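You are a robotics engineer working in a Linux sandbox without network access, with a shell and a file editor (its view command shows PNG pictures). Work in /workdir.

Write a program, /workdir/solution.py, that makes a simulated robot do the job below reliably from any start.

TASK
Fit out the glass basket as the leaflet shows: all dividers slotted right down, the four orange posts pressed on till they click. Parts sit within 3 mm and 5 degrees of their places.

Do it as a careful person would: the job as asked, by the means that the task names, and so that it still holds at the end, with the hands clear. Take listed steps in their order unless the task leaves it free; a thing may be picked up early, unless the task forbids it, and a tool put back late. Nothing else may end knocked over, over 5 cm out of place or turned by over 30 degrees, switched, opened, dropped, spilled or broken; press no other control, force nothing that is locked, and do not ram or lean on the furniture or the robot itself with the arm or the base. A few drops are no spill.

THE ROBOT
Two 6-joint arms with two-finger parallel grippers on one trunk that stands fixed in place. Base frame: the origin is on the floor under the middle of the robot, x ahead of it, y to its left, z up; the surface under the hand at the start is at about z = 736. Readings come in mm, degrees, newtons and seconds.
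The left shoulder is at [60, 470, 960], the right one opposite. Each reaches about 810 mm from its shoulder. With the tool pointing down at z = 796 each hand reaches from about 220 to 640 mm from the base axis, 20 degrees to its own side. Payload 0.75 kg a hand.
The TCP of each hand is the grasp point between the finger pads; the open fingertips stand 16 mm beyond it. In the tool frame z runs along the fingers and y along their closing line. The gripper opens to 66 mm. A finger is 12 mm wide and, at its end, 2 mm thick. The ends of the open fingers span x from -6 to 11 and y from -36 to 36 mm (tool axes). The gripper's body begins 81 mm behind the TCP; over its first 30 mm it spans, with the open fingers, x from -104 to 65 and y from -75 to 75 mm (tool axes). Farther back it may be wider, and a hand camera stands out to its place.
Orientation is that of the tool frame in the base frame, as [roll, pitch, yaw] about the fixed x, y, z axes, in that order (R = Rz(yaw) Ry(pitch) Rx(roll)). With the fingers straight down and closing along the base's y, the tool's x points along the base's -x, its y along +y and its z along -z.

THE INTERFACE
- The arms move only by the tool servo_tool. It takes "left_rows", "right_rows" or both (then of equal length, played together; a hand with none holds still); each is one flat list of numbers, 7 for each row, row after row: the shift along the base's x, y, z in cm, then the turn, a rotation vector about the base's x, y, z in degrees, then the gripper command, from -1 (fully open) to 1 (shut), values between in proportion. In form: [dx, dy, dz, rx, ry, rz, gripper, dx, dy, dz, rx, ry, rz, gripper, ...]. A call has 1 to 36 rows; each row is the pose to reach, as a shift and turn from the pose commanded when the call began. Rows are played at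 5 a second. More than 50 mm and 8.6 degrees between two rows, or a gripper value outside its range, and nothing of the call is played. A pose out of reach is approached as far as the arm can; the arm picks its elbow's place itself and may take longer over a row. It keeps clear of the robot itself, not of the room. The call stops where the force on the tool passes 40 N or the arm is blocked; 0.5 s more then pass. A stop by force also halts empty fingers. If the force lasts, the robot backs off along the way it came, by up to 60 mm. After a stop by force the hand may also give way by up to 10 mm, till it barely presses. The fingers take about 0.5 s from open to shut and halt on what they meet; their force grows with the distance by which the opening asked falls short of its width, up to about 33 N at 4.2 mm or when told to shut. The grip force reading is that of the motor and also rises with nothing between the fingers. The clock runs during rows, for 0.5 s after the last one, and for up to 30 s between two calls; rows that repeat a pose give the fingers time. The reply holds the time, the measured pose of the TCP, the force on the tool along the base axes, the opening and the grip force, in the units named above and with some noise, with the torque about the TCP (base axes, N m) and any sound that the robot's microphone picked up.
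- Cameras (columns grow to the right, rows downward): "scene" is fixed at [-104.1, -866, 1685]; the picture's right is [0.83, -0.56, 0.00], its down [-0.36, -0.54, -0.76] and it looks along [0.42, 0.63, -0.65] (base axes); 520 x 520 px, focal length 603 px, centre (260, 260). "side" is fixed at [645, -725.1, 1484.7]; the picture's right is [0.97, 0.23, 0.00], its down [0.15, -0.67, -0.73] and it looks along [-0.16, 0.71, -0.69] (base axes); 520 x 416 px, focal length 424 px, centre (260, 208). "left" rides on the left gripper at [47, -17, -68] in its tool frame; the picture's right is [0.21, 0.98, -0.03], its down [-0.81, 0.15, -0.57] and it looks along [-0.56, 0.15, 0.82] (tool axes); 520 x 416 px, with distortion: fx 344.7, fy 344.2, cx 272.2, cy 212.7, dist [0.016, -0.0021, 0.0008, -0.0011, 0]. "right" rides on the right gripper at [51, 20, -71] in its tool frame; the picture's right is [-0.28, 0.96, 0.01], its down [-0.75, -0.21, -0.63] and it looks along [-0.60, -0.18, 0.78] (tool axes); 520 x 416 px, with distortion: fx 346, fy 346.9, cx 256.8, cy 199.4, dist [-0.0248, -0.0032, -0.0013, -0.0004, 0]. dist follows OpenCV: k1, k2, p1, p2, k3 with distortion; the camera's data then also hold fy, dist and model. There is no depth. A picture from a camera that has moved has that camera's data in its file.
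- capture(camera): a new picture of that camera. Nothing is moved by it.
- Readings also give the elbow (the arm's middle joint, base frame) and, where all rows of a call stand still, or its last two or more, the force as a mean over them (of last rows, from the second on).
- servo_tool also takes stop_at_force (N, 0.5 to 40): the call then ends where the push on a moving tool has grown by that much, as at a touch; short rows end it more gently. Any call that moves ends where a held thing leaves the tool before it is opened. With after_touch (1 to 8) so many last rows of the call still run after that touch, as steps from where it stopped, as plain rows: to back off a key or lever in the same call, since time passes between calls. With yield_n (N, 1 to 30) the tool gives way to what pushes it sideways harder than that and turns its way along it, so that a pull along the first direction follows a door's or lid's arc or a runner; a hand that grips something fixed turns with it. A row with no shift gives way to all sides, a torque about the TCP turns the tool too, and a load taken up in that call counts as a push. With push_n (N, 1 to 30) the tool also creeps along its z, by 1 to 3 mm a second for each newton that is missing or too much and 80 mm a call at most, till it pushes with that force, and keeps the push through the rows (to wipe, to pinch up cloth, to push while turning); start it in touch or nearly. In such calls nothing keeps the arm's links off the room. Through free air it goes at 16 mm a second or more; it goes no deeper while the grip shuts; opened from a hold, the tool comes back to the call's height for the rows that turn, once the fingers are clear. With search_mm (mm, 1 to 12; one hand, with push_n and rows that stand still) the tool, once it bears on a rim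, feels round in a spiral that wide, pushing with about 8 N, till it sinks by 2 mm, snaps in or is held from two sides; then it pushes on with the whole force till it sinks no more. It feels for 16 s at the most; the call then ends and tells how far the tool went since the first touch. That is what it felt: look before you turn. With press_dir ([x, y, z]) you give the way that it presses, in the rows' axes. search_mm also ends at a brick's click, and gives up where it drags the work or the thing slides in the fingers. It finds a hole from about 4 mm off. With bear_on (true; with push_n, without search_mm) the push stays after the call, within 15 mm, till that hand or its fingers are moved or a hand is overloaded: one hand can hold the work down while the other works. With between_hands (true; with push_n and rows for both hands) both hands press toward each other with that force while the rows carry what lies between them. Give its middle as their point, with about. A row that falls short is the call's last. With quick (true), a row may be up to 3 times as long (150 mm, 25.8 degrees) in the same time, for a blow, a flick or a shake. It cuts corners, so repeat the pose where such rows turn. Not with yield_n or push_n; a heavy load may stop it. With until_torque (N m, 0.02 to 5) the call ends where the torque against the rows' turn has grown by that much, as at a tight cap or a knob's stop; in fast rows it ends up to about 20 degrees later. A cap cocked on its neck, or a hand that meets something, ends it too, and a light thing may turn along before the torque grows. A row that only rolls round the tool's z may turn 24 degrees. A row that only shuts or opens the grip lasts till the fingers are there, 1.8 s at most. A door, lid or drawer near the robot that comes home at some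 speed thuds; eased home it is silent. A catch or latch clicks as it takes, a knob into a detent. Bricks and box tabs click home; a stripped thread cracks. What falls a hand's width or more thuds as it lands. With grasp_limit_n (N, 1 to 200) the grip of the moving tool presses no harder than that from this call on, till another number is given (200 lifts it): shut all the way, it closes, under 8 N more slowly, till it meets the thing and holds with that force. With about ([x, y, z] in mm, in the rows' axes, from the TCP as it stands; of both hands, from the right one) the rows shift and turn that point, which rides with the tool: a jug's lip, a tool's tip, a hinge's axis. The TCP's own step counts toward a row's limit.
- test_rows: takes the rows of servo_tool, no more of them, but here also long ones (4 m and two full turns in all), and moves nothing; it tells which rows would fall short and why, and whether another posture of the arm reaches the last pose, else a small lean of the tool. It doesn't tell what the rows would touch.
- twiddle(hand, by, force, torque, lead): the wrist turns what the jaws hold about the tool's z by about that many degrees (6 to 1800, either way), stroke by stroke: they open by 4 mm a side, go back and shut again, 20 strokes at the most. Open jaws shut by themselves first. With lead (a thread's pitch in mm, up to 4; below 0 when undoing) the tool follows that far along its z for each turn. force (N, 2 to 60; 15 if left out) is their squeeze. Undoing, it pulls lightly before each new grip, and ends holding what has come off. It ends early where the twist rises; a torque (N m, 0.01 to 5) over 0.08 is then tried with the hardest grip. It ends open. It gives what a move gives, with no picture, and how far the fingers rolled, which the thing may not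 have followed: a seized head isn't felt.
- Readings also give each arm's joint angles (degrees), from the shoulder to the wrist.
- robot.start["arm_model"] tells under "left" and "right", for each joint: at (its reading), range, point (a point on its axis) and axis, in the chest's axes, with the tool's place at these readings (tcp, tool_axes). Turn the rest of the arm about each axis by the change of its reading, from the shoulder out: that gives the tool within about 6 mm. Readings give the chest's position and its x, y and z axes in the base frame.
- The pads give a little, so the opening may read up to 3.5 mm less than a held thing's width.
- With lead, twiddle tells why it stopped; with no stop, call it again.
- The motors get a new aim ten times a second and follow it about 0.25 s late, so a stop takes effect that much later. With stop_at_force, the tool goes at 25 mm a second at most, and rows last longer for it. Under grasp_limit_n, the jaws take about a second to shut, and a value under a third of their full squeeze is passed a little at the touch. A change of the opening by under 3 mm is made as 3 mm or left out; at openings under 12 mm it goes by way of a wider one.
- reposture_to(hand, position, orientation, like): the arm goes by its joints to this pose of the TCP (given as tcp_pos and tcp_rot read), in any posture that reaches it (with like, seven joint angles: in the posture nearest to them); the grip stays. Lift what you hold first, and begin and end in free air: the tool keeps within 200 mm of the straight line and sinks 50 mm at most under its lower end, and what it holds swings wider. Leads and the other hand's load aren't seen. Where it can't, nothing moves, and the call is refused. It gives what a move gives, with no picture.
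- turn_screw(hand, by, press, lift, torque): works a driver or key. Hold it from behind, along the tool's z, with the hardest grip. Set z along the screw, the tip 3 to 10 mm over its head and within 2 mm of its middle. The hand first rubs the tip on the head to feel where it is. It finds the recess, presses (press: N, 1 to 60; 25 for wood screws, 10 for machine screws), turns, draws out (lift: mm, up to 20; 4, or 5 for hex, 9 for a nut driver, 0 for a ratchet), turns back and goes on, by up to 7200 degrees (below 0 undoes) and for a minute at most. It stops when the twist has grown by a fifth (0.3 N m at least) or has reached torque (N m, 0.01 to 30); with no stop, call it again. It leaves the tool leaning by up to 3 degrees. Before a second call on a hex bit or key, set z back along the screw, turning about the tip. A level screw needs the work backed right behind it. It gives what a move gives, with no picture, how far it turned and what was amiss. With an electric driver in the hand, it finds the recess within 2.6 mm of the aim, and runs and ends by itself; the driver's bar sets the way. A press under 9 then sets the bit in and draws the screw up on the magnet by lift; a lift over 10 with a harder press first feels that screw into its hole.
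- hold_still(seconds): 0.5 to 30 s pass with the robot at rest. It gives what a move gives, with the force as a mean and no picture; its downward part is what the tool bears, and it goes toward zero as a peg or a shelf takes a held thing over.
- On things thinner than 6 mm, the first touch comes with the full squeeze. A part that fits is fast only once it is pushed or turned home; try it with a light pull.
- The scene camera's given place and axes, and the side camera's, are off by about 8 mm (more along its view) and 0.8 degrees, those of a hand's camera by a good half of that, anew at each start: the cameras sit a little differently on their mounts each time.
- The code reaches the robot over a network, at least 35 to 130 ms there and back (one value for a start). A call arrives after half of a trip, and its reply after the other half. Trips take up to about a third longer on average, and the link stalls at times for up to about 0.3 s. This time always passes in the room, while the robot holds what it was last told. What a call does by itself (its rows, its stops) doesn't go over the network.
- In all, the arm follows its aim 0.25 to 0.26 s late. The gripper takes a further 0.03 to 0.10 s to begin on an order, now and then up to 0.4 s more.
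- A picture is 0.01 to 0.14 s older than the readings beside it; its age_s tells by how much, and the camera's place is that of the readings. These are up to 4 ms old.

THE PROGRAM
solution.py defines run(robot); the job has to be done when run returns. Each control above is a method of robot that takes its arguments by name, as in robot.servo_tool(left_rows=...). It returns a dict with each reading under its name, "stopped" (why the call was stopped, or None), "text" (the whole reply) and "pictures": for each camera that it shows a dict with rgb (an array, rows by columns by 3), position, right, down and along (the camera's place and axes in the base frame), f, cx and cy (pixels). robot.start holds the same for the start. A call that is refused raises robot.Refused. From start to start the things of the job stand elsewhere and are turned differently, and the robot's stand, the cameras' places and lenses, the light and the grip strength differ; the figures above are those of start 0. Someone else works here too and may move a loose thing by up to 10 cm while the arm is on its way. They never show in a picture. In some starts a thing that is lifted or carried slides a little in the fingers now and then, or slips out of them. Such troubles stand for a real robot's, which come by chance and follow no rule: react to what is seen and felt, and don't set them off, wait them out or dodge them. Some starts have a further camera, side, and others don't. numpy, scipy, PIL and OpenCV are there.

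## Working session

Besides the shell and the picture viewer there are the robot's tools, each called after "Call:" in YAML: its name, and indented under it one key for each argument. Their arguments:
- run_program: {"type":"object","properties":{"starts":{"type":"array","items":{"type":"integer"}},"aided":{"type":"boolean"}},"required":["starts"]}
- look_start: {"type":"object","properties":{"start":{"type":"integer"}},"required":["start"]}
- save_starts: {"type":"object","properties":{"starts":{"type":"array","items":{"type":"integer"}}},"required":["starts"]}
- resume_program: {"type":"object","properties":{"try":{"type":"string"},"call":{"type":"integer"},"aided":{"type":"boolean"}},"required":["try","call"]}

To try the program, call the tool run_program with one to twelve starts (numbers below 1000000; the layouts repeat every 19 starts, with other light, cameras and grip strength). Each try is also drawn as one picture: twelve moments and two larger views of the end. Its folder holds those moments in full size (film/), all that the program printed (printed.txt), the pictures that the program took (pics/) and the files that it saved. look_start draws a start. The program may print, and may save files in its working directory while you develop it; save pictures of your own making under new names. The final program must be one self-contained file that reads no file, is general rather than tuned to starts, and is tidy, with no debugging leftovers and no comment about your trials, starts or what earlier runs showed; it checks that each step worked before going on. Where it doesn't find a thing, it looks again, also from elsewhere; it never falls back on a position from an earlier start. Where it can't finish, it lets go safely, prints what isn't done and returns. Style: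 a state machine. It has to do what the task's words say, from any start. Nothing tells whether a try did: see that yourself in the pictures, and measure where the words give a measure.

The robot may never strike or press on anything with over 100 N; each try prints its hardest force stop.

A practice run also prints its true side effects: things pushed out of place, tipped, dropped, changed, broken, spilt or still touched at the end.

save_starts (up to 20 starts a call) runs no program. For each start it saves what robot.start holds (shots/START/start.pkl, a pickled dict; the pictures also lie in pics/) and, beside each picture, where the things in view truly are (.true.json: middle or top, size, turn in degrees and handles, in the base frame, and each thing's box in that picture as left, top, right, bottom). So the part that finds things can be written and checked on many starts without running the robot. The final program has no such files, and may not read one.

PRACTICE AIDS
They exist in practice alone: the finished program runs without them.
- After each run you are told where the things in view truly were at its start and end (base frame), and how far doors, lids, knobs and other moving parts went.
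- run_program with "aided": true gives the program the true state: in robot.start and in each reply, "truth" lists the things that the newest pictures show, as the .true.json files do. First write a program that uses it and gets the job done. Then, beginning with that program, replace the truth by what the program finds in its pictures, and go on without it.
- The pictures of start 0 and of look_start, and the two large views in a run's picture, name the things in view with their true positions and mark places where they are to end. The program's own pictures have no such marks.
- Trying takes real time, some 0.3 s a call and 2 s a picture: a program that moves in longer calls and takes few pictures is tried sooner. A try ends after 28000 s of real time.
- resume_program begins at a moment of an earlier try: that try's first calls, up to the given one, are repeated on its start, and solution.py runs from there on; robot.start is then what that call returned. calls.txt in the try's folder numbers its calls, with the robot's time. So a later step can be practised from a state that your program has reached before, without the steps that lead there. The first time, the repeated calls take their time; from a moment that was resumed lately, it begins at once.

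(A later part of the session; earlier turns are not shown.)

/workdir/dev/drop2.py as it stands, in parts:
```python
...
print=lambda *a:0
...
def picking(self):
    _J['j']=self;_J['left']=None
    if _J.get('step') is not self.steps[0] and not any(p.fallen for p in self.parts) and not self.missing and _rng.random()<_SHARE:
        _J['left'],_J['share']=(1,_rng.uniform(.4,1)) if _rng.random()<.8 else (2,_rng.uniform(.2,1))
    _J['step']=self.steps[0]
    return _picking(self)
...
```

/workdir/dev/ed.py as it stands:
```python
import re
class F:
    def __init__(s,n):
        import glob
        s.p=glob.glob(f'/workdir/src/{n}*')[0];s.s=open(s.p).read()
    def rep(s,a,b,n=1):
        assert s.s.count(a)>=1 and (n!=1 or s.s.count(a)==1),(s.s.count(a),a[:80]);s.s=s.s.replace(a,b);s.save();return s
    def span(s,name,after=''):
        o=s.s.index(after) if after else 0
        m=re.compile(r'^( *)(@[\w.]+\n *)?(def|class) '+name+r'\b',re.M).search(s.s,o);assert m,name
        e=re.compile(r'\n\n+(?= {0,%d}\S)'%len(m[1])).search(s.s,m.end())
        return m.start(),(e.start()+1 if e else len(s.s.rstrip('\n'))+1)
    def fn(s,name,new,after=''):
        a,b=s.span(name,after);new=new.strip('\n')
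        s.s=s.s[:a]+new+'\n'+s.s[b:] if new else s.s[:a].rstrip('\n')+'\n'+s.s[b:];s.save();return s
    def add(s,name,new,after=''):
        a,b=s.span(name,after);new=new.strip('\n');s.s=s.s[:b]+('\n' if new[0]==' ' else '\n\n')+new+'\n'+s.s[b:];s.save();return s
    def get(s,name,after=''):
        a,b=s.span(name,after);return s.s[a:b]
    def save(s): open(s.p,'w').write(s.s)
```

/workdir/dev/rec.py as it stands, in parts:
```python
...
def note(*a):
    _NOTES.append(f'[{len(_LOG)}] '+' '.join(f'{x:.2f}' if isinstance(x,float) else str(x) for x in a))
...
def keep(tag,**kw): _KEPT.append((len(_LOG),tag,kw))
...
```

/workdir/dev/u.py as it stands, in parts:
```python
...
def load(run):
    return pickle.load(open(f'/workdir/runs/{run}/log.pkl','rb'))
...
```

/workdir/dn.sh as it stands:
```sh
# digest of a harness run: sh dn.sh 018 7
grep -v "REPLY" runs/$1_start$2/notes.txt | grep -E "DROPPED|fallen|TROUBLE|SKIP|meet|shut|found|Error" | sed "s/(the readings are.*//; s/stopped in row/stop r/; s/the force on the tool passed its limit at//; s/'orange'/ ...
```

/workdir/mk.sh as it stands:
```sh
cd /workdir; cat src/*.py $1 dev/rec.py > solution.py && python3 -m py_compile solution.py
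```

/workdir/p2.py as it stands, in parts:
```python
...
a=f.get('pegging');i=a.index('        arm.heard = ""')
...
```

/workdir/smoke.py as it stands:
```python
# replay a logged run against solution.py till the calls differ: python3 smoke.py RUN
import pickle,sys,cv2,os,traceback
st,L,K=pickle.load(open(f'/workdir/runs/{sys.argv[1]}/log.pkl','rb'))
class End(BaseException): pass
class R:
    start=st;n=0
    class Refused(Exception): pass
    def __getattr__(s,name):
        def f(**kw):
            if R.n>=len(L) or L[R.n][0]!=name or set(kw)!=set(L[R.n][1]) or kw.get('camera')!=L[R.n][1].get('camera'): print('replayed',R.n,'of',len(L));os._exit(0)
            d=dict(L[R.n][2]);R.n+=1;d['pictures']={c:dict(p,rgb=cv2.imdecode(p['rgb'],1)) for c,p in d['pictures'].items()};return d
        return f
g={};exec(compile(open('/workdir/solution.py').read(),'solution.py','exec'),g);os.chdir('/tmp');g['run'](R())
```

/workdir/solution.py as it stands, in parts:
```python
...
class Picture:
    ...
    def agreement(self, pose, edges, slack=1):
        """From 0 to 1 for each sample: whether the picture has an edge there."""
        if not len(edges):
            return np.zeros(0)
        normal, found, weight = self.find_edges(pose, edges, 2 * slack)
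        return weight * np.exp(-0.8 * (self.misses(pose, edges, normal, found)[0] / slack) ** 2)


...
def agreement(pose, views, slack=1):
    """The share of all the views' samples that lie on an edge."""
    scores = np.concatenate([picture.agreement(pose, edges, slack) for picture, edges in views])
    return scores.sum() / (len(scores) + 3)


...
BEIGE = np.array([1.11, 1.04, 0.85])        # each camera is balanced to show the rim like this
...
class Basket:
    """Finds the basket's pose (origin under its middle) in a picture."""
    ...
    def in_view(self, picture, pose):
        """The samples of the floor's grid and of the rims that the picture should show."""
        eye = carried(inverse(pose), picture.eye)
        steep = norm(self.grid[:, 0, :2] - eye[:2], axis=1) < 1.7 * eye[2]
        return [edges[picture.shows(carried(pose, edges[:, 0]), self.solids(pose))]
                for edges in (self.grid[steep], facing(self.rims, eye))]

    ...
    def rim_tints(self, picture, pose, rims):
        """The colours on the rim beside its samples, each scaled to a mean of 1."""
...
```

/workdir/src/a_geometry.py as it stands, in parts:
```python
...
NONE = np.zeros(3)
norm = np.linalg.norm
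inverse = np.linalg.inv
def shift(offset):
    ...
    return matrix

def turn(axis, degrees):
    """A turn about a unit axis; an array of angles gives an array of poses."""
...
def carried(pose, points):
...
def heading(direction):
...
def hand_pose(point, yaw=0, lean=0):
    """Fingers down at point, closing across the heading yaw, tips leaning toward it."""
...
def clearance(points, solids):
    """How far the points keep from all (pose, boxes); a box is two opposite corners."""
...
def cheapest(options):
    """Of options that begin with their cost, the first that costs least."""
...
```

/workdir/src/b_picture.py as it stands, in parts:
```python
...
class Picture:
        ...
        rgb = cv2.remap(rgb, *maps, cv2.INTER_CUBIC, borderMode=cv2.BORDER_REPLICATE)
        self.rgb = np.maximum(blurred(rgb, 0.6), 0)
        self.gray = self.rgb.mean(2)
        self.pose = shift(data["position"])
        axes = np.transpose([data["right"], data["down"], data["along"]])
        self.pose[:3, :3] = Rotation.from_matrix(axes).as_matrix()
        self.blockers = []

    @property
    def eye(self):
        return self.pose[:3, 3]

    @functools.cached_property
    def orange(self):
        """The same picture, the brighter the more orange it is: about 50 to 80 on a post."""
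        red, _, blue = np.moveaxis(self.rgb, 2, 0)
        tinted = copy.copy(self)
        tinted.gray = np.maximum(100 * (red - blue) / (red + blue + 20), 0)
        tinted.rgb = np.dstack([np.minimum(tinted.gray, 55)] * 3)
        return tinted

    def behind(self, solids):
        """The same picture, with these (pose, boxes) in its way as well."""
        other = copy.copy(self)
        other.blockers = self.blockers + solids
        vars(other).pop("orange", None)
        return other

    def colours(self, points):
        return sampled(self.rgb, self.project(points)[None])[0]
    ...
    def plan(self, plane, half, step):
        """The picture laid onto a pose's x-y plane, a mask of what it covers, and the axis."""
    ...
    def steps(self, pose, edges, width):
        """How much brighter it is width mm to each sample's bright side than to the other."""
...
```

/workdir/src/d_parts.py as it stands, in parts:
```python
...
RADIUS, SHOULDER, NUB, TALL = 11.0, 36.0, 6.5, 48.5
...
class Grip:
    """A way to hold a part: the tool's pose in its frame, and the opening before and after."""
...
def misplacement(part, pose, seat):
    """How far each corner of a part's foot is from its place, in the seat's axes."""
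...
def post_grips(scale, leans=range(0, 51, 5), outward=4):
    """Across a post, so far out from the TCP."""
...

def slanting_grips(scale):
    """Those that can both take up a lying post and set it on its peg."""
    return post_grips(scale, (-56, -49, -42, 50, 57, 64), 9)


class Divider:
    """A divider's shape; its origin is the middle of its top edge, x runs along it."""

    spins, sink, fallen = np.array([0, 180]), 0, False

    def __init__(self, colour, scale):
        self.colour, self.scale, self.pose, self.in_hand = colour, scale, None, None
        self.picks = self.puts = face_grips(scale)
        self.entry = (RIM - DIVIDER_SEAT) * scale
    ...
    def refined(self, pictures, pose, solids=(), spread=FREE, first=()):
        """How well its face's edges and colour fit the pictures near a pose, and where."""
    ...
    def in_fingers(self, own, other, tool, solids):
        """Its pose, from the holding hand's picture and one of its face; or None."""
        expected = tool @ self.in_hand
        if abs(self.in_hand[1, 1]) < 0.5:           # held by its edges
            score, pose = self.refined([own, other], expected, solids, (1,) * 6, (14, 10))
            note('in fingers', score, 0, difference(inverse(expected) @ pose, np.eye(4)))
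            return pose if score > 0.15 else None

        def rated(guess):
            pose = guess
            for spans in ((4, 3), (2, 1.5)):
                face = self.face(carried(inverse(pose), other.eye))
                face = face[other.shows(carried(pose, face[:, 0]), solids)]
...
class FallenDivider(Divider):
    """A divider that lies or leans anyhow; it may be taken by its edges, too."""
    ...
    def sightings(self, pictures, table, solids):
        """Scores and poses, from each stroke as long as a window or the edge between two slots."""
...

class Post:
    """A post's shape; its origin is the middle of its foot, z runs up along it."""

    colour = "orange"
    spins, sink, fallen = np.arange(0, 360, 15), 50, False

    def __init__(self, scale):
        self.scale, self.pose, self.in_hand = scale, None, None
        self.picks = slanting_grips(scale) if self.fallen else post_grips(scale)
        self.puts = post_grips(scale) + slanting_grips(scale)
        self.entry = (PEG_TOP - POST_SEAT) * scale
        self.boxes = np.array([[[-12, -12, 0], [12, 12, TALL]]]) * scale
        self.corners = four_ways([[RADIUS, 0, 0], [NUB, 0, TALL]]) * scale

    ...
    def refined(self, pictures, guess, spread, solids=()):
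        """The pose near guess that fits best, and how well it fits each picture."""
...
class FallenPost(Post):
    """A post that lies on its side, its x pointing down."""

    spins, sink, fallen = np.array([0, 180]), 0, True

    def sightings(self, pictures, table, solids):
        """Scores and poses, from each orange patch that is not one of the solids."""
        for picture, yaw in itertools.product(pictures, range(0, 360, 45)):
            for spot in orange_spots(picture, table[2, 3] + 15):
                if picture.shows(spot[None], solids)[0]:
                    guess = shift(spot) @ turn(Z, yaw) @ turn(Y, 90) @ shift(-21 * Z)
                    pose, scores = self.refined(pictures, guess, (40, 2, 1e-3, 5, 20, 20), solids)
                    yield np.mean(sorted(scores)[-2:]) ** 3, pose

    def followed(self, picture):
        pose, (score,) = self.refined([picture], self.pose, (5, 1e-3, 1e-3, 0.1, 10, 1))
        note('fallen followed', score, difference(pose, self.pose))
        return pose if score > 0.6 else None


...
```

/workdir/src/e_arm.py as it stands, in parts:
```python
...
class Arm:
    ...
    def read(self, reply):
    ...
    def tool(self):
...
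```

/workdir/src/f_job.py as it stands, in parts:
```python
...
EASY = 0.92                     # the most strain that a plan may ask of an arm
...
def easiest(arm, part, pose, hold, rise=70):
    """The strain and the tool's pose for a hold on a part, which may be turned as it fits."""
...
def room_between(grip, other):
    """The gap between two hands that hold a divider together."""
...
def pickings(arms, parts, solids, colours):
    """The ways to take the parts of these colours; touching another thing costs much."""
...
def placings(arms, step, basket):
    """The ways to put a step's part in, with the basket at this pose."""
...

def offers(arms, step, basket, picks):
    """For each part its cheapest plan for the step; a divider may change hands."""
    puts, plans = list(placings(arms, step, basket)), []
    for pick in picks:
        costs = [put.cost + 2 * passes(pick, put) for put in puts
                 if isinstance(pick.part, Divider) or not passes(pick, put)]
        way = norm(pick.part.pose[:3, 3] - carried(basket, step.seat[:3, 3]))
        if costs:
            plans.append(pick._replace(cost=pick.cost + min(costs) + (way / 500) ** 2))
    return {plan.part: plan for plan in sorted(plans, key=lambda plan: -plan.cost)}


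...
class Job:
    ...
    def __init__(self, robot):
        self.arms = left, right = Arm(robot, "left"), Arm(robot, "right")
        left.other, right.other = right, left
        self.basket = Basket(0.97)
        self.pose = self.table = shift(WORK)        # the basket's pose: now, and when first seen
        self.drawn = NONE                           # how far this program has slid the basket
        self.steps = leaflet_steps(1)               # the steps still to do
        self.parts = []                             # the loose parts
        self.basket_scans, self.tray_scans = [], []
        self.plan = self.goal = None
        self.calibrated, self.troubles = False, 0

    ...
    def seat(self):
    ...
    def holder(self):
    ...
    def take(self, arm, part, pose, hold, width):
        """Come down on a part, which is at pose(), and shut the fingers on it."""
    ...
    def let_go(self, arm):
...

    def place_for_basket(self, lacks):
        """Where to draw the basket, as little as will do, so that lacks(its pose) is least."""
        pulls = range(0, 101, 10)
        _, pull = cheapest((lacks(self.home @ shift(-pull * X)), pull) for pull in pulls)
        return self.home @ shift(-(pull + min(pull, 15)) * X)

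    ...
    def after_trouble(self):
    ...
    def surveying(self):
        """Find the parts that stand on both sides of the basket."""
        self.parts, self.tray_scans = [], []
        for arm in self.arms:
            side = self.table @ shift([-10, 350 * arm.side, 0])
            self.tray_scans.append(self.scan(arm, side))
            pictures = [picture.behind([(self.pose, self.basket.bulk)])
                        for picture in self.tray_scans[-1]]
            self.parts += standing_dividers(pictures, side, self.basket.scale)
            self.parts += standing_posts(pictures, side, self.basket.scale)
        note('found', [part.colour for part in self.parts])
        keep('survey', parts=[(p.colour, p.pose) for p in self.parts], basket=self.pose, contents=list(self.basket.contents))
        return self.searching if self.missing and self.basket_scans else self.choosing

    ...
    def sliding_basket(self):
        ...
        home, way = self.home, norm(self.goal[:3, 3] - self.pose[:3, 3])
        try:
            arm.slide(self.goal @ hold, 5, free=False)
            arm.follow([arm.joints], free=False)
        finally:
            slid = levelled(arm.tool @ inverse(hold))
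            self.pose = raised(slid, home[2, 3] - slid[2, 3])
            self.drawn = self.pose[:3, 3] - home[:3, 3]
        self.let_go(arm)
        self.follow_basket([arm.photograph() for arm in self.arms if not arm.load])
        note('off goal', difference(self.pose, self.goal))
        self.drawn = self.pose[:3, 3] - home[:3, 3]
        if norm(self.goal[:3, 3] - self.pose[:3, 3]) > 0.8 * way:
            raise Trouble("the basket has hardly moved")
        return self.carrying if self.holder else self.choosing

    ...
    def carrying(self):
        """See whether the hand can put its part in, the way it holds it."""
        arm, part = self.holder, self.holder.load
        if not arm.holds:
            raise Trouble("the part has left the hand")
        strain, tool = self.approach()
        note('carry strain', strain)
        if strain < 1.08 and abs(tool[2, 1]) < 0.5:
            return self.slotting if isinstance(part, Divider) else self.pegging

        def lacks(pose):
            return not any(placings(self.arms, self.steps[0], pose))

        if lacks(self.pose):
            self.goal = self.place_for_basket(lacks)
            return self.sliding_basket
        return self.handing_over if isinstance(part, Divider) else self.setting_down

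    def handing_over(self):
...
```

```bash
cd /workdir && cat > /tmp/e.py <<'EOF'
exec(open('/workdir/dev/ed.py').read())
d=F('d')
d.add('slanting_grips','''
@functools.cache
def lifting_grips(scale):
    """Those that only serve to lay a lying post elsewhere: steeply across it, or by its ends."""
    side = shift(TALL / 2 * scale * Z) @ turn(Y, -90)
    return (post_grips(scale, (-125, -108, -90, -72, 76, 90, 108, 125), 9)
            + [Grip(1.5 + abs(lean) / 100, side @ hand_pose(NONE, yaw, lean) @ shift([-3, 0, -10]),
                    TALL * scale + 12, TALL * scale)
               for yaw in (90, -90) for lean in range(-30, 46, 15)])
''')
d.rep('''        self.picks = slanting_grips(scale) if self.fallen else post_grips(scale)
        self.puts = post_grips(scale) + slanting_grips(scale)
''','''        self.picks, self.puts = post_grips(scale), post_grips(scale) + slanting_grips(scale)
''')
d.rep('''    spins, sink, fallen = np.array([0, 180]), 0, True

''','''    spins, sink, fallen = np.array([0, 180]), 0, True

    def __init__(self, scale):
        super().__init__(scale)
        self.picks = slanting_grips(scale) + lifting_grips(scale)

    def lying(self, middle, yaw):
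        return shift(middle) @ turn(Z, yaw) @ turn(Y, 90) @ shift(-21 * self.scale * Z)

''')
d.rep('''                    guess = shift(spot) @ turn(Z, yaw) @ turn(Y, 90) @ shift(-21 * Z)
                    pose, scores = self.refined(pictures, guess, (40, 2, 1e-3, 5, 20, 20), solids)
''','''                    pose, scores = self.refined(pictures, self.lying(spot, yaw),
                                                (40, 2, 1e-3, 5, 20, 20), solids)
''')
f=F('f')
f.fn('passes','''
def regrips(pick, put):
    """How often a part has to be gripped anew to get from the one grip to the other."""
    if put.arm is pick.arm and put.grip is pick.grip:
        return 0
    if isinstance(pick.part, Post):
        return 2 if pick.part.fallen else np.inf
    return 2 if put.arm is pick.arm else 1 if room_between(pick.grip, put.grip) > 15 else 3
''')
f.fn('offers','''
def offers(arms, step, basket, picks):
    """For each part its cheapest plan for the step."""
    puts, plans = list(placings(arms, step, basket)), []
    for pick in picks:
        cost = min((put.cost + 2 * regrips(pick, put) for put in puts), default=np.inf)
        way = norm(pick.part.pose[:3, 3] - carried(basket, step.seat[:3, 3]))
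        if cost < np.inf:
            plans.append(pick._replace(cost=pick.cost + cost + (way / 500) ** 2))
    return {plan.part: plan for plan in sorted(plans, key=lambda plan: -plan.cost)}
''')
f.add('place_for_basket','''
    def post_laid_better(self):
        """The post in the hand, lying where a post once stood so that it is easy to take."""
        options = []
        for stand, yaw in itertools.product(self.stands, range(0, 360, 20)):
            post = FallenPost(self.basket.scale)
            post.pose = post.lying(stand + RADIUS * post.scale * Z, yaw)
            post.in_hand = self.holder.load.in_hand
            if easiest(self.holder, post, post.pose, inverse(post.in_hand))[0] < EASY:
                picks = pickings(self.arms, [post], self.crowd, [post.colour])
                options += offers(self.arms, self.steps[0], self.pose, picks).values()
        return cheapest(options).part if options else self.holder.load
''')
f.rep('''        self.basket_scans, self.tray_scans = [], []
''','''        self.stands = []                            # where the posts stood at first
        self.basket_scans, self.tray_scans = [], []
''')
f.rep('''        note('found', [part''','''        self.stands = self.stands or [part.pose[:3, 3] for part in self.parts
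                                      if isinstance(part, Post)]
        note('found', [part''')
f.rep('''        if strain < 1.08 and abs(tool[2, 1]) < 0.5:
''','''        if strain < 1.08 and abs(tool[2, 1]) < 0.5 and tool[2, 2] < -0.35 and part.holdable:
''' if 0 else '''        if strain < 1.08 and part.held_aright:
''')
f.rep('''        return self.handing_over if isinstance(part, Divider) else self.setting_down
''','''        if isinstance(part, Divider):
            return self.handing_over
        if self.plan.part.fallen:
            arm.load = self.post_laid_better()
        return self.setting_down
''')
f.rep('''        self.let_go(arm)
        return self.recovering
''','''        self.let_go(arm)
        return self.after_trouble()
''')
d.add('__init__','''
    @property
    def held_aright(self):
        """Whether it is held by its faces, as it has to be to go in."""
        return abs(self.in_hand[1, 1]) > 0.5
''',after='class Divider')
d.rep("        if abs(self.in_hand[1, 1]) < 0.5:           # held by its edges\n","        if not self.held_aright:\n")
d.add('__init__','''
    @property
    def held_aright(self):
        """Whether it is held from above, as it has to be to go on."""
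        return self.in_hand[2, 2] < -0.3
''',after='class Post')
EOF
python3 /tmp/e.py; grep -n "passes" src/*; python3 vf.py s0.8 019/4:93-99,288-294 019/1:207-213
```

```text
(no output)
```

View /workdir/v/a.png

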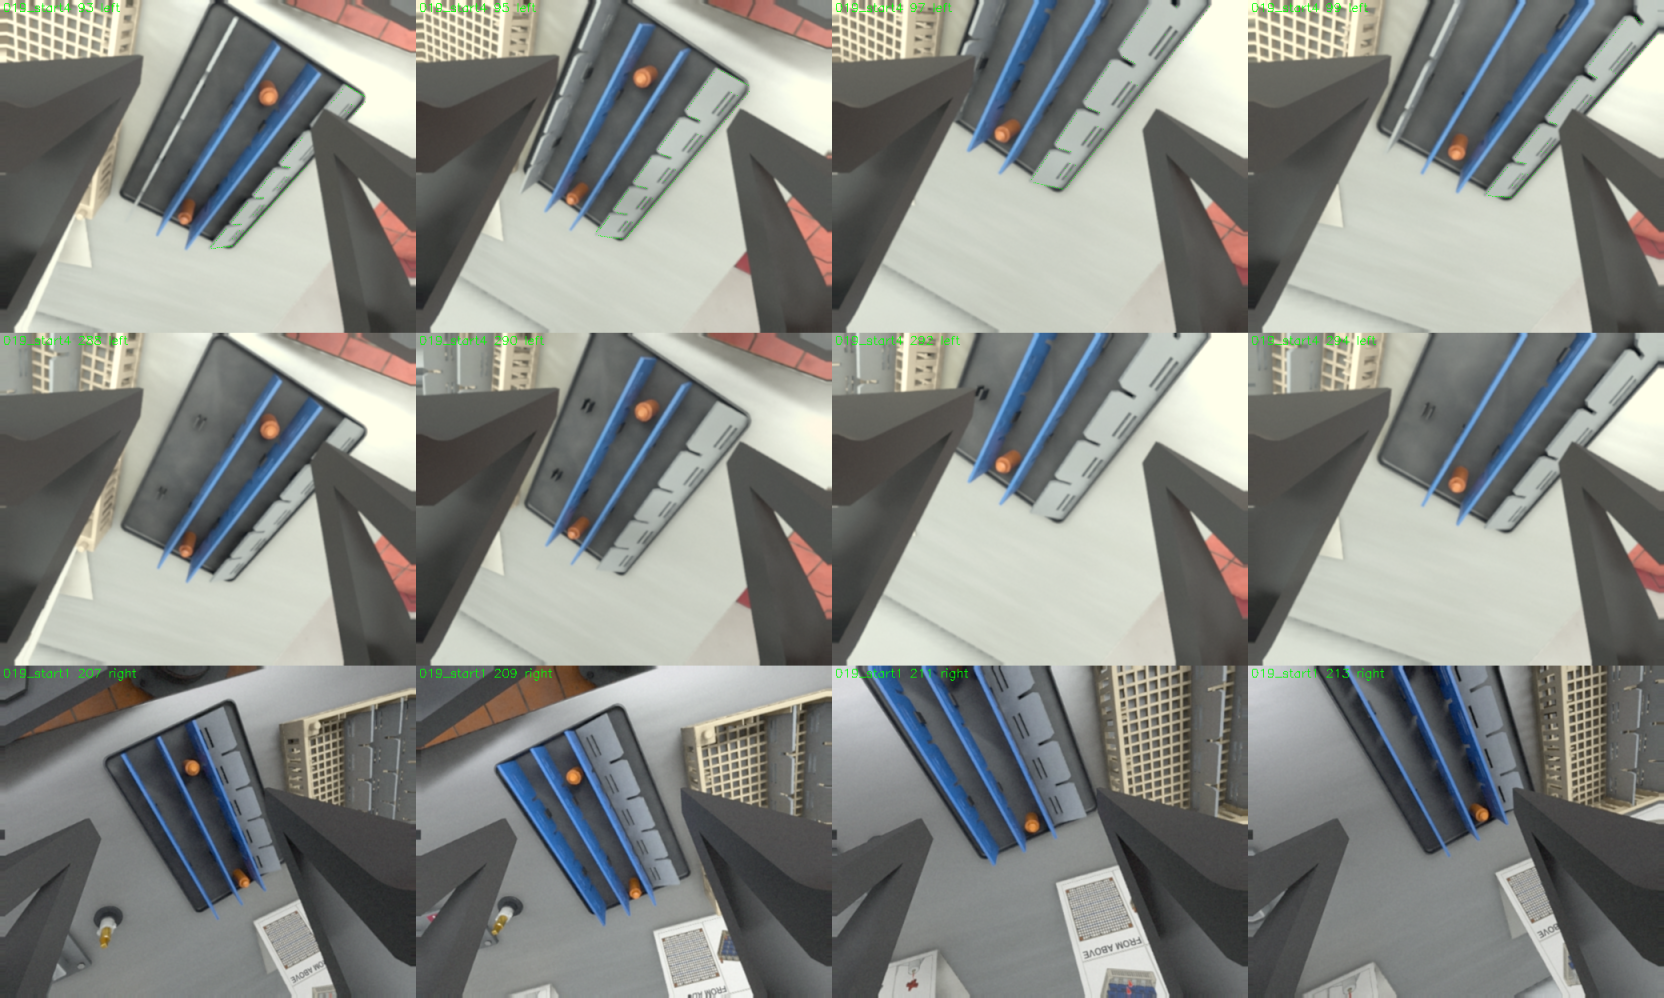

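```bash
cd /workdir && cat > /tmp/e.py <<'EOF'
exec(open('/workdir/dev/ed.py').read())
d=F('d')
d.fn('fallen_part','''
def fallen_part(like, scans, table, solids):
    """The fallen part of this kind that a scan shows best; or None."""
    part = FallenPost(like.scale) if isinstance(like, Post) else FallenDivider(like.colour, like.scale)

    def possible(pose):
        """It rests on the solids, is not sunk in them and is not one of them."""
        points = carried(pose, np.linspace(part.corners, part.corners[::-1], 40).reshape(-1, 3))
        return -5 < clearance(points, solids) < 22 and all(
            np.abs(misplacement(part, pose, other)[:, 1:]).max() > 10 for other, _ in solids)

    finds = [(score, pose) for pictures in scans
             for score, pose in part.sightings(pictures, table, solids) if possible(pose)]
    score, part.pose = max(finds, key=lambda find: find[0], default=(0, None))
    if score: note('fallen', score, carried(part.pose, part.corners).mean(0) - table[2, 3] * Z, part.pose[2, :3], heading(part.pose[:3, 2]))
    keep('fallen', pose=part.pose, colour=part.colour)
    return part if score > (0.62 if isinstance(part, Post) else 0.35) else None
''')
EOF
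python3 /tmp/e.py; grep found runs/019_start1/notes.txt | cut -c1-6 | tr '\n' ' '
(python3 t28.py 019/1:213:g 019/1:251:g 019/1:289:g 019/1:327:g 019/4:108:g 019/4:303:g 019/4:341:g 019/8:582:o 019/4:760:o 019/15:800:o > /tmp/a.txt 2>&1 &
python3 t28.py 017/16:392:g 014/16:265:g 014/4:266:g 016/103:336:g 017/7:475:g 017/7:402:g 018/16:733:o 017/12:661:o > /tmp/b.txt 2>&1; wait); cat /tmp/a.txt /tmp/b.txt | sed 's/least seen.*//' | tr -s ' ' | tr '\n' ' ' | sed 's/ \(01[0-9]\/\)/\n\1/g'
```

```text
[57] f [161]  [213]  [251]  [289]  [327]  [365]  [445]  [544]  [591]  [710]  019/1:213:g boobbboo   fallen 0.50 [ 414.19 -278.16 26.62] [-0. -1. -0.03] 84.64  right width 58 cost 1.1 base 1.1 [-0.01 -0.03 -1. ] 0s  right width 56 cost 3.3 base 0.3 [-0.01 -0.03 -1. ] 0s
019/1:251:g boobbbo   fallen 0.46 [ 411.86 -280.09 37.85] [-0.1 -0.88 0.47] 82.47  right width 58 cost 1.1 base 1.1 [-0.05 0.48 -0.88] 0s  right width 56 cost 2.8 base 1.5 [-0.05 0.48 -0.88] 0s
019/1:289:g boobbboo   fallen 0.54 [ 414.67 -277.72 22.85] [-0. -1. 0.09] 84.63  right width 58 cost 1.1 base 1.1 [ 0.01 0.09 -1. ] 0s  right width 56 cost 2.0 base 0.8 [ 0.01 0.09 -1. ] 0s
019/1:327:g boobbboo   fallen 0.45 [ 413.56 -278.31 28.18] [ 0. -1. -0.05] 84.56  right width 58 cost 1.1 base 1.1 [-0. -0.05 -1. ] 0s  right width 56 cost 3.5 base 0.3 [-0. -0.05 -1. ] 0s
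019/4:108:g bbgoobbggoo   fallen 0.46 [415.88 445.62 26.65] [ 0.01 -0.83 0.56] -95.32  left width 60 cost 0.8 base 0.8 [-0.06 -0.56 -0.83] 1s  left width 62 cost 1.1 base 1.1 [-0.06 -0.56 -0.83] 1s
019/4:303:g bboobboo   fallen 0.40 [415.87 445.46 26.78] [ 0.01 -0.83 0.55] -95.14  left width 60 cost 0.8 base 0.8 [-0.06 -0.55 -0.83] 0s  left width 62 cost 1.1 base 1.1 [-0.06 -0.55 -0.83] 0s
019/4:341:g bbobboo   fallen 0.38 [416.78 444.47 26.33] [ 0. -0.86 0.51] -95.67  left width 60 cost 0.8 base 0.8 [-0.05 -0.51 -0.86] 0s  left width 62 cost 1.1 base 1.1 [-0.05 -0.51 -0.86] 0s
019/8:582:o ooo   fallen 0.88 [422.11 274.94 9.99] [-1. 0. 0.] -12.50  left width 44 cost 2.2 base 1.6 [-0.05 -0.25 -0.97] 0s
019/4:760:o ooo   fallen 0.88 [522.62 253.26 14.83] [-1. 0.01 0.01] 168.42  left width 22 cost 1.0 base 1.0 [ 0.29 -0.07 -0.95] 0s  left width 48 cost 1.5 base 1.5 [-0.01 -0. -1. ] 0s
019/15:800:o   fallen 0.86 [263.63 422.75 31.74] [-1. -0.01 -0.02] -77.55  left width 21 cost 0.8 base 0.5 [-0.06 0.25 -0.97] 0s  left width 47 cost 1.6 base 1.6 [-0.26 -0.04 -0.96] 0s
017/16:392:g boobboo   fallen 0.59 [381.07 50.33 36.57] [0. 0.03 1. ] -94.64  left width 4 cost 0.0 base 0.0 [ 0.26 0.05 -0.96] 0s  left width 61 cost 1.9 base 1.9 [ 0.06 -0.69 -0.73] 0s
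014/16:265:g bgbgoobggoo   fallen 0.30 [791.43 108.65 94.37] [ 0.27 -0.16 0.95] 152.95
014/4:266:g bbgoobggoo   fallen 0.47 [295.04 35.81 74.33] [-0.28 -0.02 0.96] 8.47  left width 4 cost 0.0 base 0.0 [-0.02 -0.02 -1. ] 1s  right width 62 cost 1.2 base 1.1 [-0.1 1. -0.02] 1s
016/103:336:g oooo   fallen 0.46 [498.37 122.35 34.46] [-0. 0.03 1. ] 89.78  left width 4 cost 0.0 base 0.0 [ 0.26 -0.05 -0.97] 0s  left width 58 cost 1.3 base 1.3 [-0.06 -0.88 -0.48] 0s
017/7:475:g oooo   fallen 0.24 [513.19 142.07 95.58] [ 0.02 0.21 -0.98] -78.25
017/7:402:g ooboo   fallen 0.20 [744.19 -77.16 42.25] [-0.08 0.76 0.64] 166.78
018/16:733:o o   fallen 0.85 [270.57 328.28 17.53] [-1. 0. 0.01] 123.44  left width 21 cost 1.3 base 1.1 [-0.01 0. -1. ] 0s  left width 47 cost 1.6 base 1.5 [-0.01 0. -1. ] 0s
017/12:661:o oo   fallen 0.88 [ 686.26 -197.6 19.21] [-1. 0.02 0.02] 110.63 
```

```bash
cd /workdir && cat > /tmp/e.py <<'EOF'
exec(open('/workdir/dev/ed.py').read())
d=F('d')
d.rep('''    def possible(pose):
        """It rests on the solids, is not sunk in them and is not one of them."""
        points = carried(pose, np.linspace(part.corners, part.corners[::-1], 40).reshape(-1, 3))
        return -5 < clearance(points, solids) < 22 and all(
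''','''    core = np.linspace(part.corners, part.corners[::-1], 400)[40:-40].reshape(-1, 3)

    def possible(pose):
        """It rests on the solids, is not sunk in them and is not one of them."""
        return -2 < clearance(carried(pose, core), solids) < 30 and all(
''').rep('like.scale)\n\n    core','like.scale)\n    core')
EOF
python3 /tmp/e.py; grep found runs/019_start15/notes.txt | cut -c1-6 | tr '\n' ' '
cat > fa.sh <<'EOF'
cat /tmp/a.txt /tmp/b.txt | sed 's/least seen.*//; s/base.*//; s/\] \[.*/]/' | tr -s ' ' | tr '\n' ' ' | sed 's/ \(0[12][0-9]\/\)/\n\1/g'
EOF
(python3 t28.py 019/1:213:g 019/1:289:g 019/4:108:g 019/15:839:o 019/8:442:b 018/14:136:g 018/8:548:g 017/14:303:g 017/14:109:g > /tmp/a.txt 2>&1 &
python3 t28.py 017/16:392:g 014/4:266:g 016/103:336:g 014/8:160:g 014/8:263:b 014/16:265:b 017/12:477:b 017/16:277:g 018/8:108:g  > /tmp/b.txt 2>&1; wait); sh fa.sh
```

```text
[57] f [108]  [237]  [392]  [483]  [539]  [647]  [728]  [839]  [877]  [915]  [953]  [991]  019/1:213:g boobbboo   fallen 0.50 [ 414.19 -278.16 26.62]  right width 58 cost 1.1   right width 56 cost 3.3 
019/1:289:g boobbboo   fallen 0.54 [ 414.67 -277.72 22.85]  right width 58 cost 1.1   right width 56 cost 2.0 
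019/4:108:g bbgoobbggoo   fallen 0.46 [415.88 445.62 26.65]  left width 60 cost 0.8   left width 62 cost 1.1 
019/15:839:o   fallen 0.89 [ 702.6 -219.02 15.15]  right width 47 cost 2.7 
019/8:442:b oooo   fallen 0.01 [426.84 137.37 85.44]
018/14:136:g bboobggboo   fallen 0.57 [500.97 271.47 37.37]  left width 59 cost 1.6   left width 4 cost 12.6 
018/8:548:g bbbbo   fallen 0.57 [450.39 440.06 21.89]  left width 58 cost 1.1   left width 56 cost 6.7 
017/14:303:g bboobgboo   fallen 0.79 [517.4 204.28 0.47]  left width 59 cost 6.0 
017/14:109:g gbboobggboo 
017/16:392:g boobboo   fallen 0.58 [512.5 60.79 36.85]  left width 61 cost 1.4   left width 4 cost 6.9 
014/4:266:g bbgoobggoo   fallen 0.47 [295.04 35.81 74.33]  left width 4 cost 0.0   right width 62 cost 1.2 
016/103:336:g oooo   fallen 0.46 [498.37 122.35 34.46]  left width 4 cost 0.0   left width 58 cost 1.3 
014/8:160:g ggoobbbboo   fallen 0.85 [509.84 200.36 41.03]  left width 56 cost 0.5   left width 58 cost 1.1 
014/8:263:b ggoobbboo   fallen 0.87 [481.24 67.73 58.29]  left width 56 cost 0.6   left width 58 cost 1.2 
014/16:265:b bgbgoobggoo   fallen 0.87 [498.4 -44.12 42.92]  right width 59 cost 1.0   left width 61 cost 1.7 
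017/12:477:b oooo   fallen 0.80 [380.42 -1.64 72.65]  left width 60 cost 0.6   left width 62 cost 2.1 
017/16:277:g bboobboo   fallen 0.74 [473.35 190.76 10.87]  left width 61 cost 1.2 
018/8:108:g gggobbbboo   fallen 0.72 [429.13 458.88 22.06]  left width 58 cost 1.1   left width 56 cost 9.9  
```

```bash
cd /workdir && sed -i 's/return -2 < clearance(carried(pose, core), solids) < 30/return -4 < clearance(carried(pose, core), solids) < 30/; s/part.corners\[::-1\], 400)\[40:-40\]/part.corners[::-1], 50)[5:-5]/' src/d_parts.py; python3 - <<'EOF'
exec(open('dev/u.py').read())
st,L,KK=load('017_start16')
for n,t,kw in KK:
    if t=='survey' and n<500: print(n,kw['basket'][:3,3],heading(kw['basket'][:3,0]),[(kw['basket']@s)[:2,3] for s,b in kw['contents']],[ (x['centre'],x['yaw']) for i in range(n-30,n) for x in (L[i][2].get('truth') or []) if 'basket' in x['name']][-1:])
EOF
grep -E "^\[3[0-9][0-9]\] (is_at|basket)" runs/017_start16/notes.txt; sed -n '/def is_at/,$p' src/c_basket.py
```

```text
57 [525.39  -7.97 747.89] 8.36814794663317 [] [([523.0, -12.0, 789.0], -82.0)]
109 [525.54  -7.99 747.89] 8.374923684346959 [] [([523.0, -12.0, 789.0], -82.0)]
234 [525.94  -7.97 747.89] 8.388564525066032 [array([511.52,  89.86]), array([521.14,  24.64]), array([530.75, -40.57])] [([524.0, -12.0, 789.0], -82.0)]
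277 [525.85  -7.85 747.89] 8.38814787596832 [array([511.42,  89.98]), array([521.04,  24.76]), array([530.66, -40.45])] [([524.0, -12.0, 789.0], -82.0)]
335 [516.26  12.59 747.89] 6.866504325247005 [array([504.44, 110.76]), array([512.32,  45.32]), array([520.2 , -20.13])] [([514.0, 9.0, 789.0], -84.0)]
392 [517.3   11.34 747.89] 4.596976687011285 [array([509.37, 109.91]), array([514.65,  44.2 ]), array([519.94, -21.51])] [([514.0, 24.0, 789.0], -86.0)]
479 [515.76  29.11 747.89] 4.361392865022813 [array([508.24, 127.71]), array([513.25,  61.98]), array([518.27,  -3.75])] [([514.0, 25.0, 789.0], -86.0)]
[317] is_at True [(4801, 0.23), (2755, 0.19)]
[317] is_at False [(4815, 0.96), (1390, 0.93), (1305, 0.91)]
[317] basket [-1.52 -9.59 20.44]
[374] is_at True [(5159, 0.78), (2677, 0.47)]
[374] basket [-2.27  1.04 -1.25]
    def is_at(self, pictures, pose, expected):
        """Whether the grid and beige rims are where the pose has them.

        A pose that is not the expected one needs the rims of both directions.
        """
        groups = []
        for picture in pictures:
            grid, rims = self.in_view(picture, pose)
            beige = norm(self.rim_tints(picture, pose, rims) - BEIGE, axis=1) < 0.11
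            scores = picture.agreement(pose, rims) * beige
            lengthwise = np.abs(rims[:, 1, 0]) > 0.5
            groups.append([picture.agreement(pose, grid), scores[lengthwise], scores[~lengthwise]])
        grid, *rims = (np.concatenate(group) for group in zip(*groups))
        if expected:
            rims = [np.concatenate(rims)]
        if not expected or rims[0].sum() / (len(rims[0]) + 10) < 0.62 or grid.sum() < 0.5 * len(grid) - 20: note('is_at', expected, [(len(g), round(float(g.mean()), 2)) for g in (grid, *rims) if len(g)])
        return (grid.sum() > (0.25 if expected else 0.45) * len(grid) - 20
                and all(scores.sum() > 0.45 * (len(scores) + 10) for scores in rims))

    def spotted(self, picture, plane):
        """A rough pose: where the plane shows most of a square grid of the floor's pitch."""
        step = 3.0
        image, seen, axis = picture.plan(plane @ shift(FLOOR * Z), 480, step)
        gray = np.log(image.mean(2) + 20)
        detail = np.clip(gray - blurred(gray, 3), -0.3, 0.3) * seen
        x, y = np.meshgrid(axis, axis)
        finds = []
        for yaw in np.arange(-45, 45, 7.5):
            strengths = []
            for dx, dy, _ in turn(Z, yaw)[:3, :2].T:
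                wave = detail * np.exp(2j * np.pi * (x * dx + y * dy) / (PITCH * self.scale))
                strengths.append(norm(blurred(np.dstack([wave.real, wave.imag]), 5), axis=2))
            strength = np.minimum(*strengths) ** 2
            total = cv2.blur(strength, (110, 110), borderType=cv2.BORDER_CONSTANT)
            row, column = np.unravel_index(total.argmax(), total.shape)
            weight = strength * (np.hypot(x - axis[column], y - axis[row]) < 230) + 1e-12
            middle = [np.average(x, weights=weight), np.average(y, weights=weight), 0]
            finds.append((total.max(), yaw, middle))
        _, yaw, middle = max(finds)
        return plane @ shift(middle) @ turn(Z, yaw)

    def squared(self, picture, pose):
        """The pose turned about the camera till its axes run along the picture's edges."""
        gray = blurred(picture.gray, 0.6)
        slopes = np.dstack([cv2.Scharr(gray, -1, 1, 0), cv2.Scharr(gray, -1, 0, 1)])
        grid = carried(pose, self.grid[:, 0])
        pixels = picture.project(grid[picture.shows(grid)]).astype(int)
        near = np.zeros(gray.shape, np.uint8)
        near[pixels[:, 1], pixels[:, 0]] = 1
        outlines = cv2.Canny(np.clip(gray, 0, 255).astype(np.uint8), 20, 50)
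        rows, columns = np.nonzero(outlines & cv2.dilate(near, np.ones((41, 41))))
        slopes = slopes[rows, columns]
        lines = np.c_[slopes, -(slopes * np.c_[columns, rows]).sum(1)] @ picture.lens
        lines /= norm(lines, axis=1, keepdims=True) + 1e-9
        camera = inverse(pose) @ picture.pose
        for width in np.repeat([0.15, 0.1, 0.05, 0.03], [3, 5, 8, 8]):
            planes = lines @ camera[:3, :3].T
            axes = np.eye(3)[np.abs(planes).argmin(1)]
            miss, rate = (planes * axes).sum(1), np.cross(planes, axes)
            weight = norm(slopes, axis=1) * np.exp(-0.5 * (miss / width) ** 2)
            change = np.linalg.solve(rate.T @ (rate * weight[:, None]) + np.eye(3),
                                     rate.T @ (weight * miss))
            camera = nudged(camera, np.r_[-np.degrees(change), NONE])
        return picture.pose @ inverse(camera)

    def on_grid(self, picture, pose):
        """The pose shifted till its grid has the pitch and phase that the picture shows."""
        pitch = PITCH * self.scale
        floor = pose @ shift(FLOOR * self.scale * Z)
        image, seen, axis = picture.plan(floor, 140, 1.0)
        eye = carried(inverse(floor), picture.eye)
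        seen &= np.hypot(axis - eye[0], axis[:, None] - eye[1]) < 1.5 * eye[2]
        gray = image.mean(2)
        detail = (gray - cv2.blur(gray, (17, 17))) * seen
        pitches = pitch * np.linspace(0.85, 1.15, 300)
        waves = np.exp(2j * np.pi * axis / pitches[:, None]) @ np.c_[detail.sum(0), detail.sum(1)]
        best = np.abs(waves).prod(1).argmax()
        origin = np.r_[np.angle(waves[best]) / (2 * np.pi) * pitches[best], 0]
        return pose @ shift(eye - (eye - origin) * pitch / pitches[best])

    def sought(self, picture, pose):
        """The empty basket's pose, from a guess that may be tilted and far off; or None."""
        pose = self.on_grid(picture, self.squared(picture, pose))
        pose = fitted(pose, [(picture, self.in_view(picture, pose)[0])], (3, 2, 1.5))

        def merit(option):
            grid, rims = self.in_view(picture, option)
            return ((picture.agreement(option, grid[::3]) - 0.6).sum()
                    + (picture.agreement(option, rims[::2]) - 0.35).sum())

        for axis, cells in ((X, 8), (Y, 8), (X, 3), (Y, 3)):
            steps = PITCH * self.scale * np.arange(-cells, cells + 1)
            pose = max((pose @ shift(step * axis) for step in steps), key=merit)
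        pose = self.refined(picture, pose)
        scores = [agreement(pose, [(picture, edges)]) for edges in self.in_view(picture, pose)]
        return pose if min(scores) > 0.7 else None

    def followed(self, pictures, pose):
        """The pose after it may have slid on the table; None if the pictures do not tell."""
        def guesses():
            yield pose
            plane, angles = pose @ shift(RIM * self.scale * Z), np.arange(-30, 30, 0.75)
            scores = sum(picture.matches(plane, self.rims[self.rims[:, 2].any(1)][::3], 130,
                                         angles, 2) for picture in pictures)
            for match in itertools.islice(best_matches(scores, plane, angles, 2), 6):
                yield match @ inverse(plane) @ pose

        for guess in guesses():
            for spans in ((5, 3), (2, 1.5)):
                views = [(p, np.concatenate(self.in_view(p, guess))) for p in pictures]
                guess = fitted(guess, views, spans, ON_TABLE)
            loose = fitted(guess, views, (2, 1.5), (0.2, 0.2, 0.2, 1, 1, 1))
            if self.is_at(pictures, loose, norm(difference(guess, pose) * [3, 3, 3, 1, 1, 1]) < 7):
                return guess
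        return None
```

```bash
cd /workdir && cat > /tmp/x.py <<'EOF'
_is=Basket.is_at
def is_at(self,pictures,pose,expected):
    groups=[]
    for picture in pictures:
        grid, rims = self.in_view(picture, pose)
        beige = norm(self.rim_tints(picture, pose, rims) - BEIGE, axis=1) < 0.11
        scores = picture.agreement(pose, rims) * beige
        lengthwise = np.abs(rims[:, 1, 0]) > 0.5
        groups.append([picture.agreement(pose, grid), scores[lengthwise], scores[~lengthwise]])
    open('/tmp/isat.txt','a').write(' '.join(f'{len(g)} {g.sum():.1f}' for g in (np.concatenate(group) for group in zip(*groups)))+f' {len(_LOG)}\n')
    return _is(self,pictures,pose,expected)
Basket.is_at=is_at
EOF
rm -f /tmp/isat.txt; cat v/src_016/*.py /tmp/x.py dev/rec.py > solution.py; for s in 100 101 102 104 105 106 107 108 109 110 111; do echo $s; done | xargs -P2 -I{} timeout 200 python3 -u smoke.py 016_start{}; python3 - <<'EOF'
import numpy as np
np.set_printoptions(precision=2,suppress=True,linewidth=200)
A=np.loadtxt('/tmp/isat.txt');print(len(A))
R=np.r_[A[:,[2,3,6]],A[:,[4,5,6]]];print('few',np.sort(R[:,0])[:12]);R=R[R[:,0]>15];r=R[:,1]/R[:,0];o=np.argsort(r)[:14];print(np.c_[R[o,0],r[o],R[o,2]].T)
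EOF
```

```text
replayed 142 of 398
picking: the part is no longer where it was
replayed 191 of 432
replayed 156 of 426
slotting: the part has not entered its seat
replayed 294 of 461
picking: the part is no longer where it was
325
few [ 0.  0.  0.  0.  1.  4.  6. 15. 18. 19. 20. 22.]
[[ 28.    49.    28.   129.    30.   156.    32.    55.   137.   173.    32.   117.   245.   136.  ]
 [  0.45   0.52   0.62   0.62   0.64   0.64   0.64   0.65   0.65   0.65   0.66   0.66   0.66   0.67]
 [ 80.   335.   172.   238.   164.   246.   198.   263.   265.   244.   200.   187.   209.   224.  ]]
```

```bash
cd /workdir && cat > /tmp/e.py <<'EOF'
exec(open('/workdir/dev/ed.py').read())
c=F('c')
a=c.s.index('        if expected:\n            rims = [');b=c.s.index('    def spotted')
c.s=c.s[:a]+'''        share, margin = (0.27, -8) if expected else (0.45, 5)
        if not expected or any(r.sum() < 0.5 * len(r) - 4 for r in rims) or grid.sum() < 0.5 * len(grid) - 20: note('is_at', expected, [(len(g), round(float(g.mean()), 2)) for g in (grid, *rims) if len(g)])
        return (grid.sum() > share * len(grid) - 20 and (np.concatenate(rims) - 0.45).sum() > 5
                and all(scores.sum() > share * len(scores) + margin for scores in rims))

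'''+c.s[b:];c.save()
c.rep("needs the rims of both directions.","needs rims of both directions in view.")
EOF
python3 /tmp/e.py; sh mk.sh && timeout 400 python3 -u smoke.py 016_start102; tail -1 /tmp/notes.txt
sed -e 's/_rng.random()<_SHARE/_rng.random()<(1 if self.steps[0].part.colour=="orange" else 0.2)/' -e 's/if _rng.random()<.8 else (2,_rng.uniform(.2,1))/if _rng.random()<.5 else (2,_rng.uniform(.1,.7))/' dev/drop2.py > dev/drop3.py; sh mk.sh dev/drop3.py
cat > dn2.sh <<'EOF'
r=$1; shift; for s in $*; do echo == $s; sh dn.sh $r $s | grep -v -E "found|meet|shut (3\.|2\.9)" | sed 's/TROUBLE choosing no part is in reach.*/NOREACH/; s/fallen followed \([0-9.]*\).*/ff \1/' | awk '{k=$2 substr($4,1,3); if($2=="fallen"&&k==last)next; if($2=="fallen")last=k; if($2=="NOREACH"&&p=="NOREACH")next; if($2=="shut"&&p!="ff")next; p=$2; print}'; done
EOF
```

```text
[396] real 34.45 cpu 41.16
```

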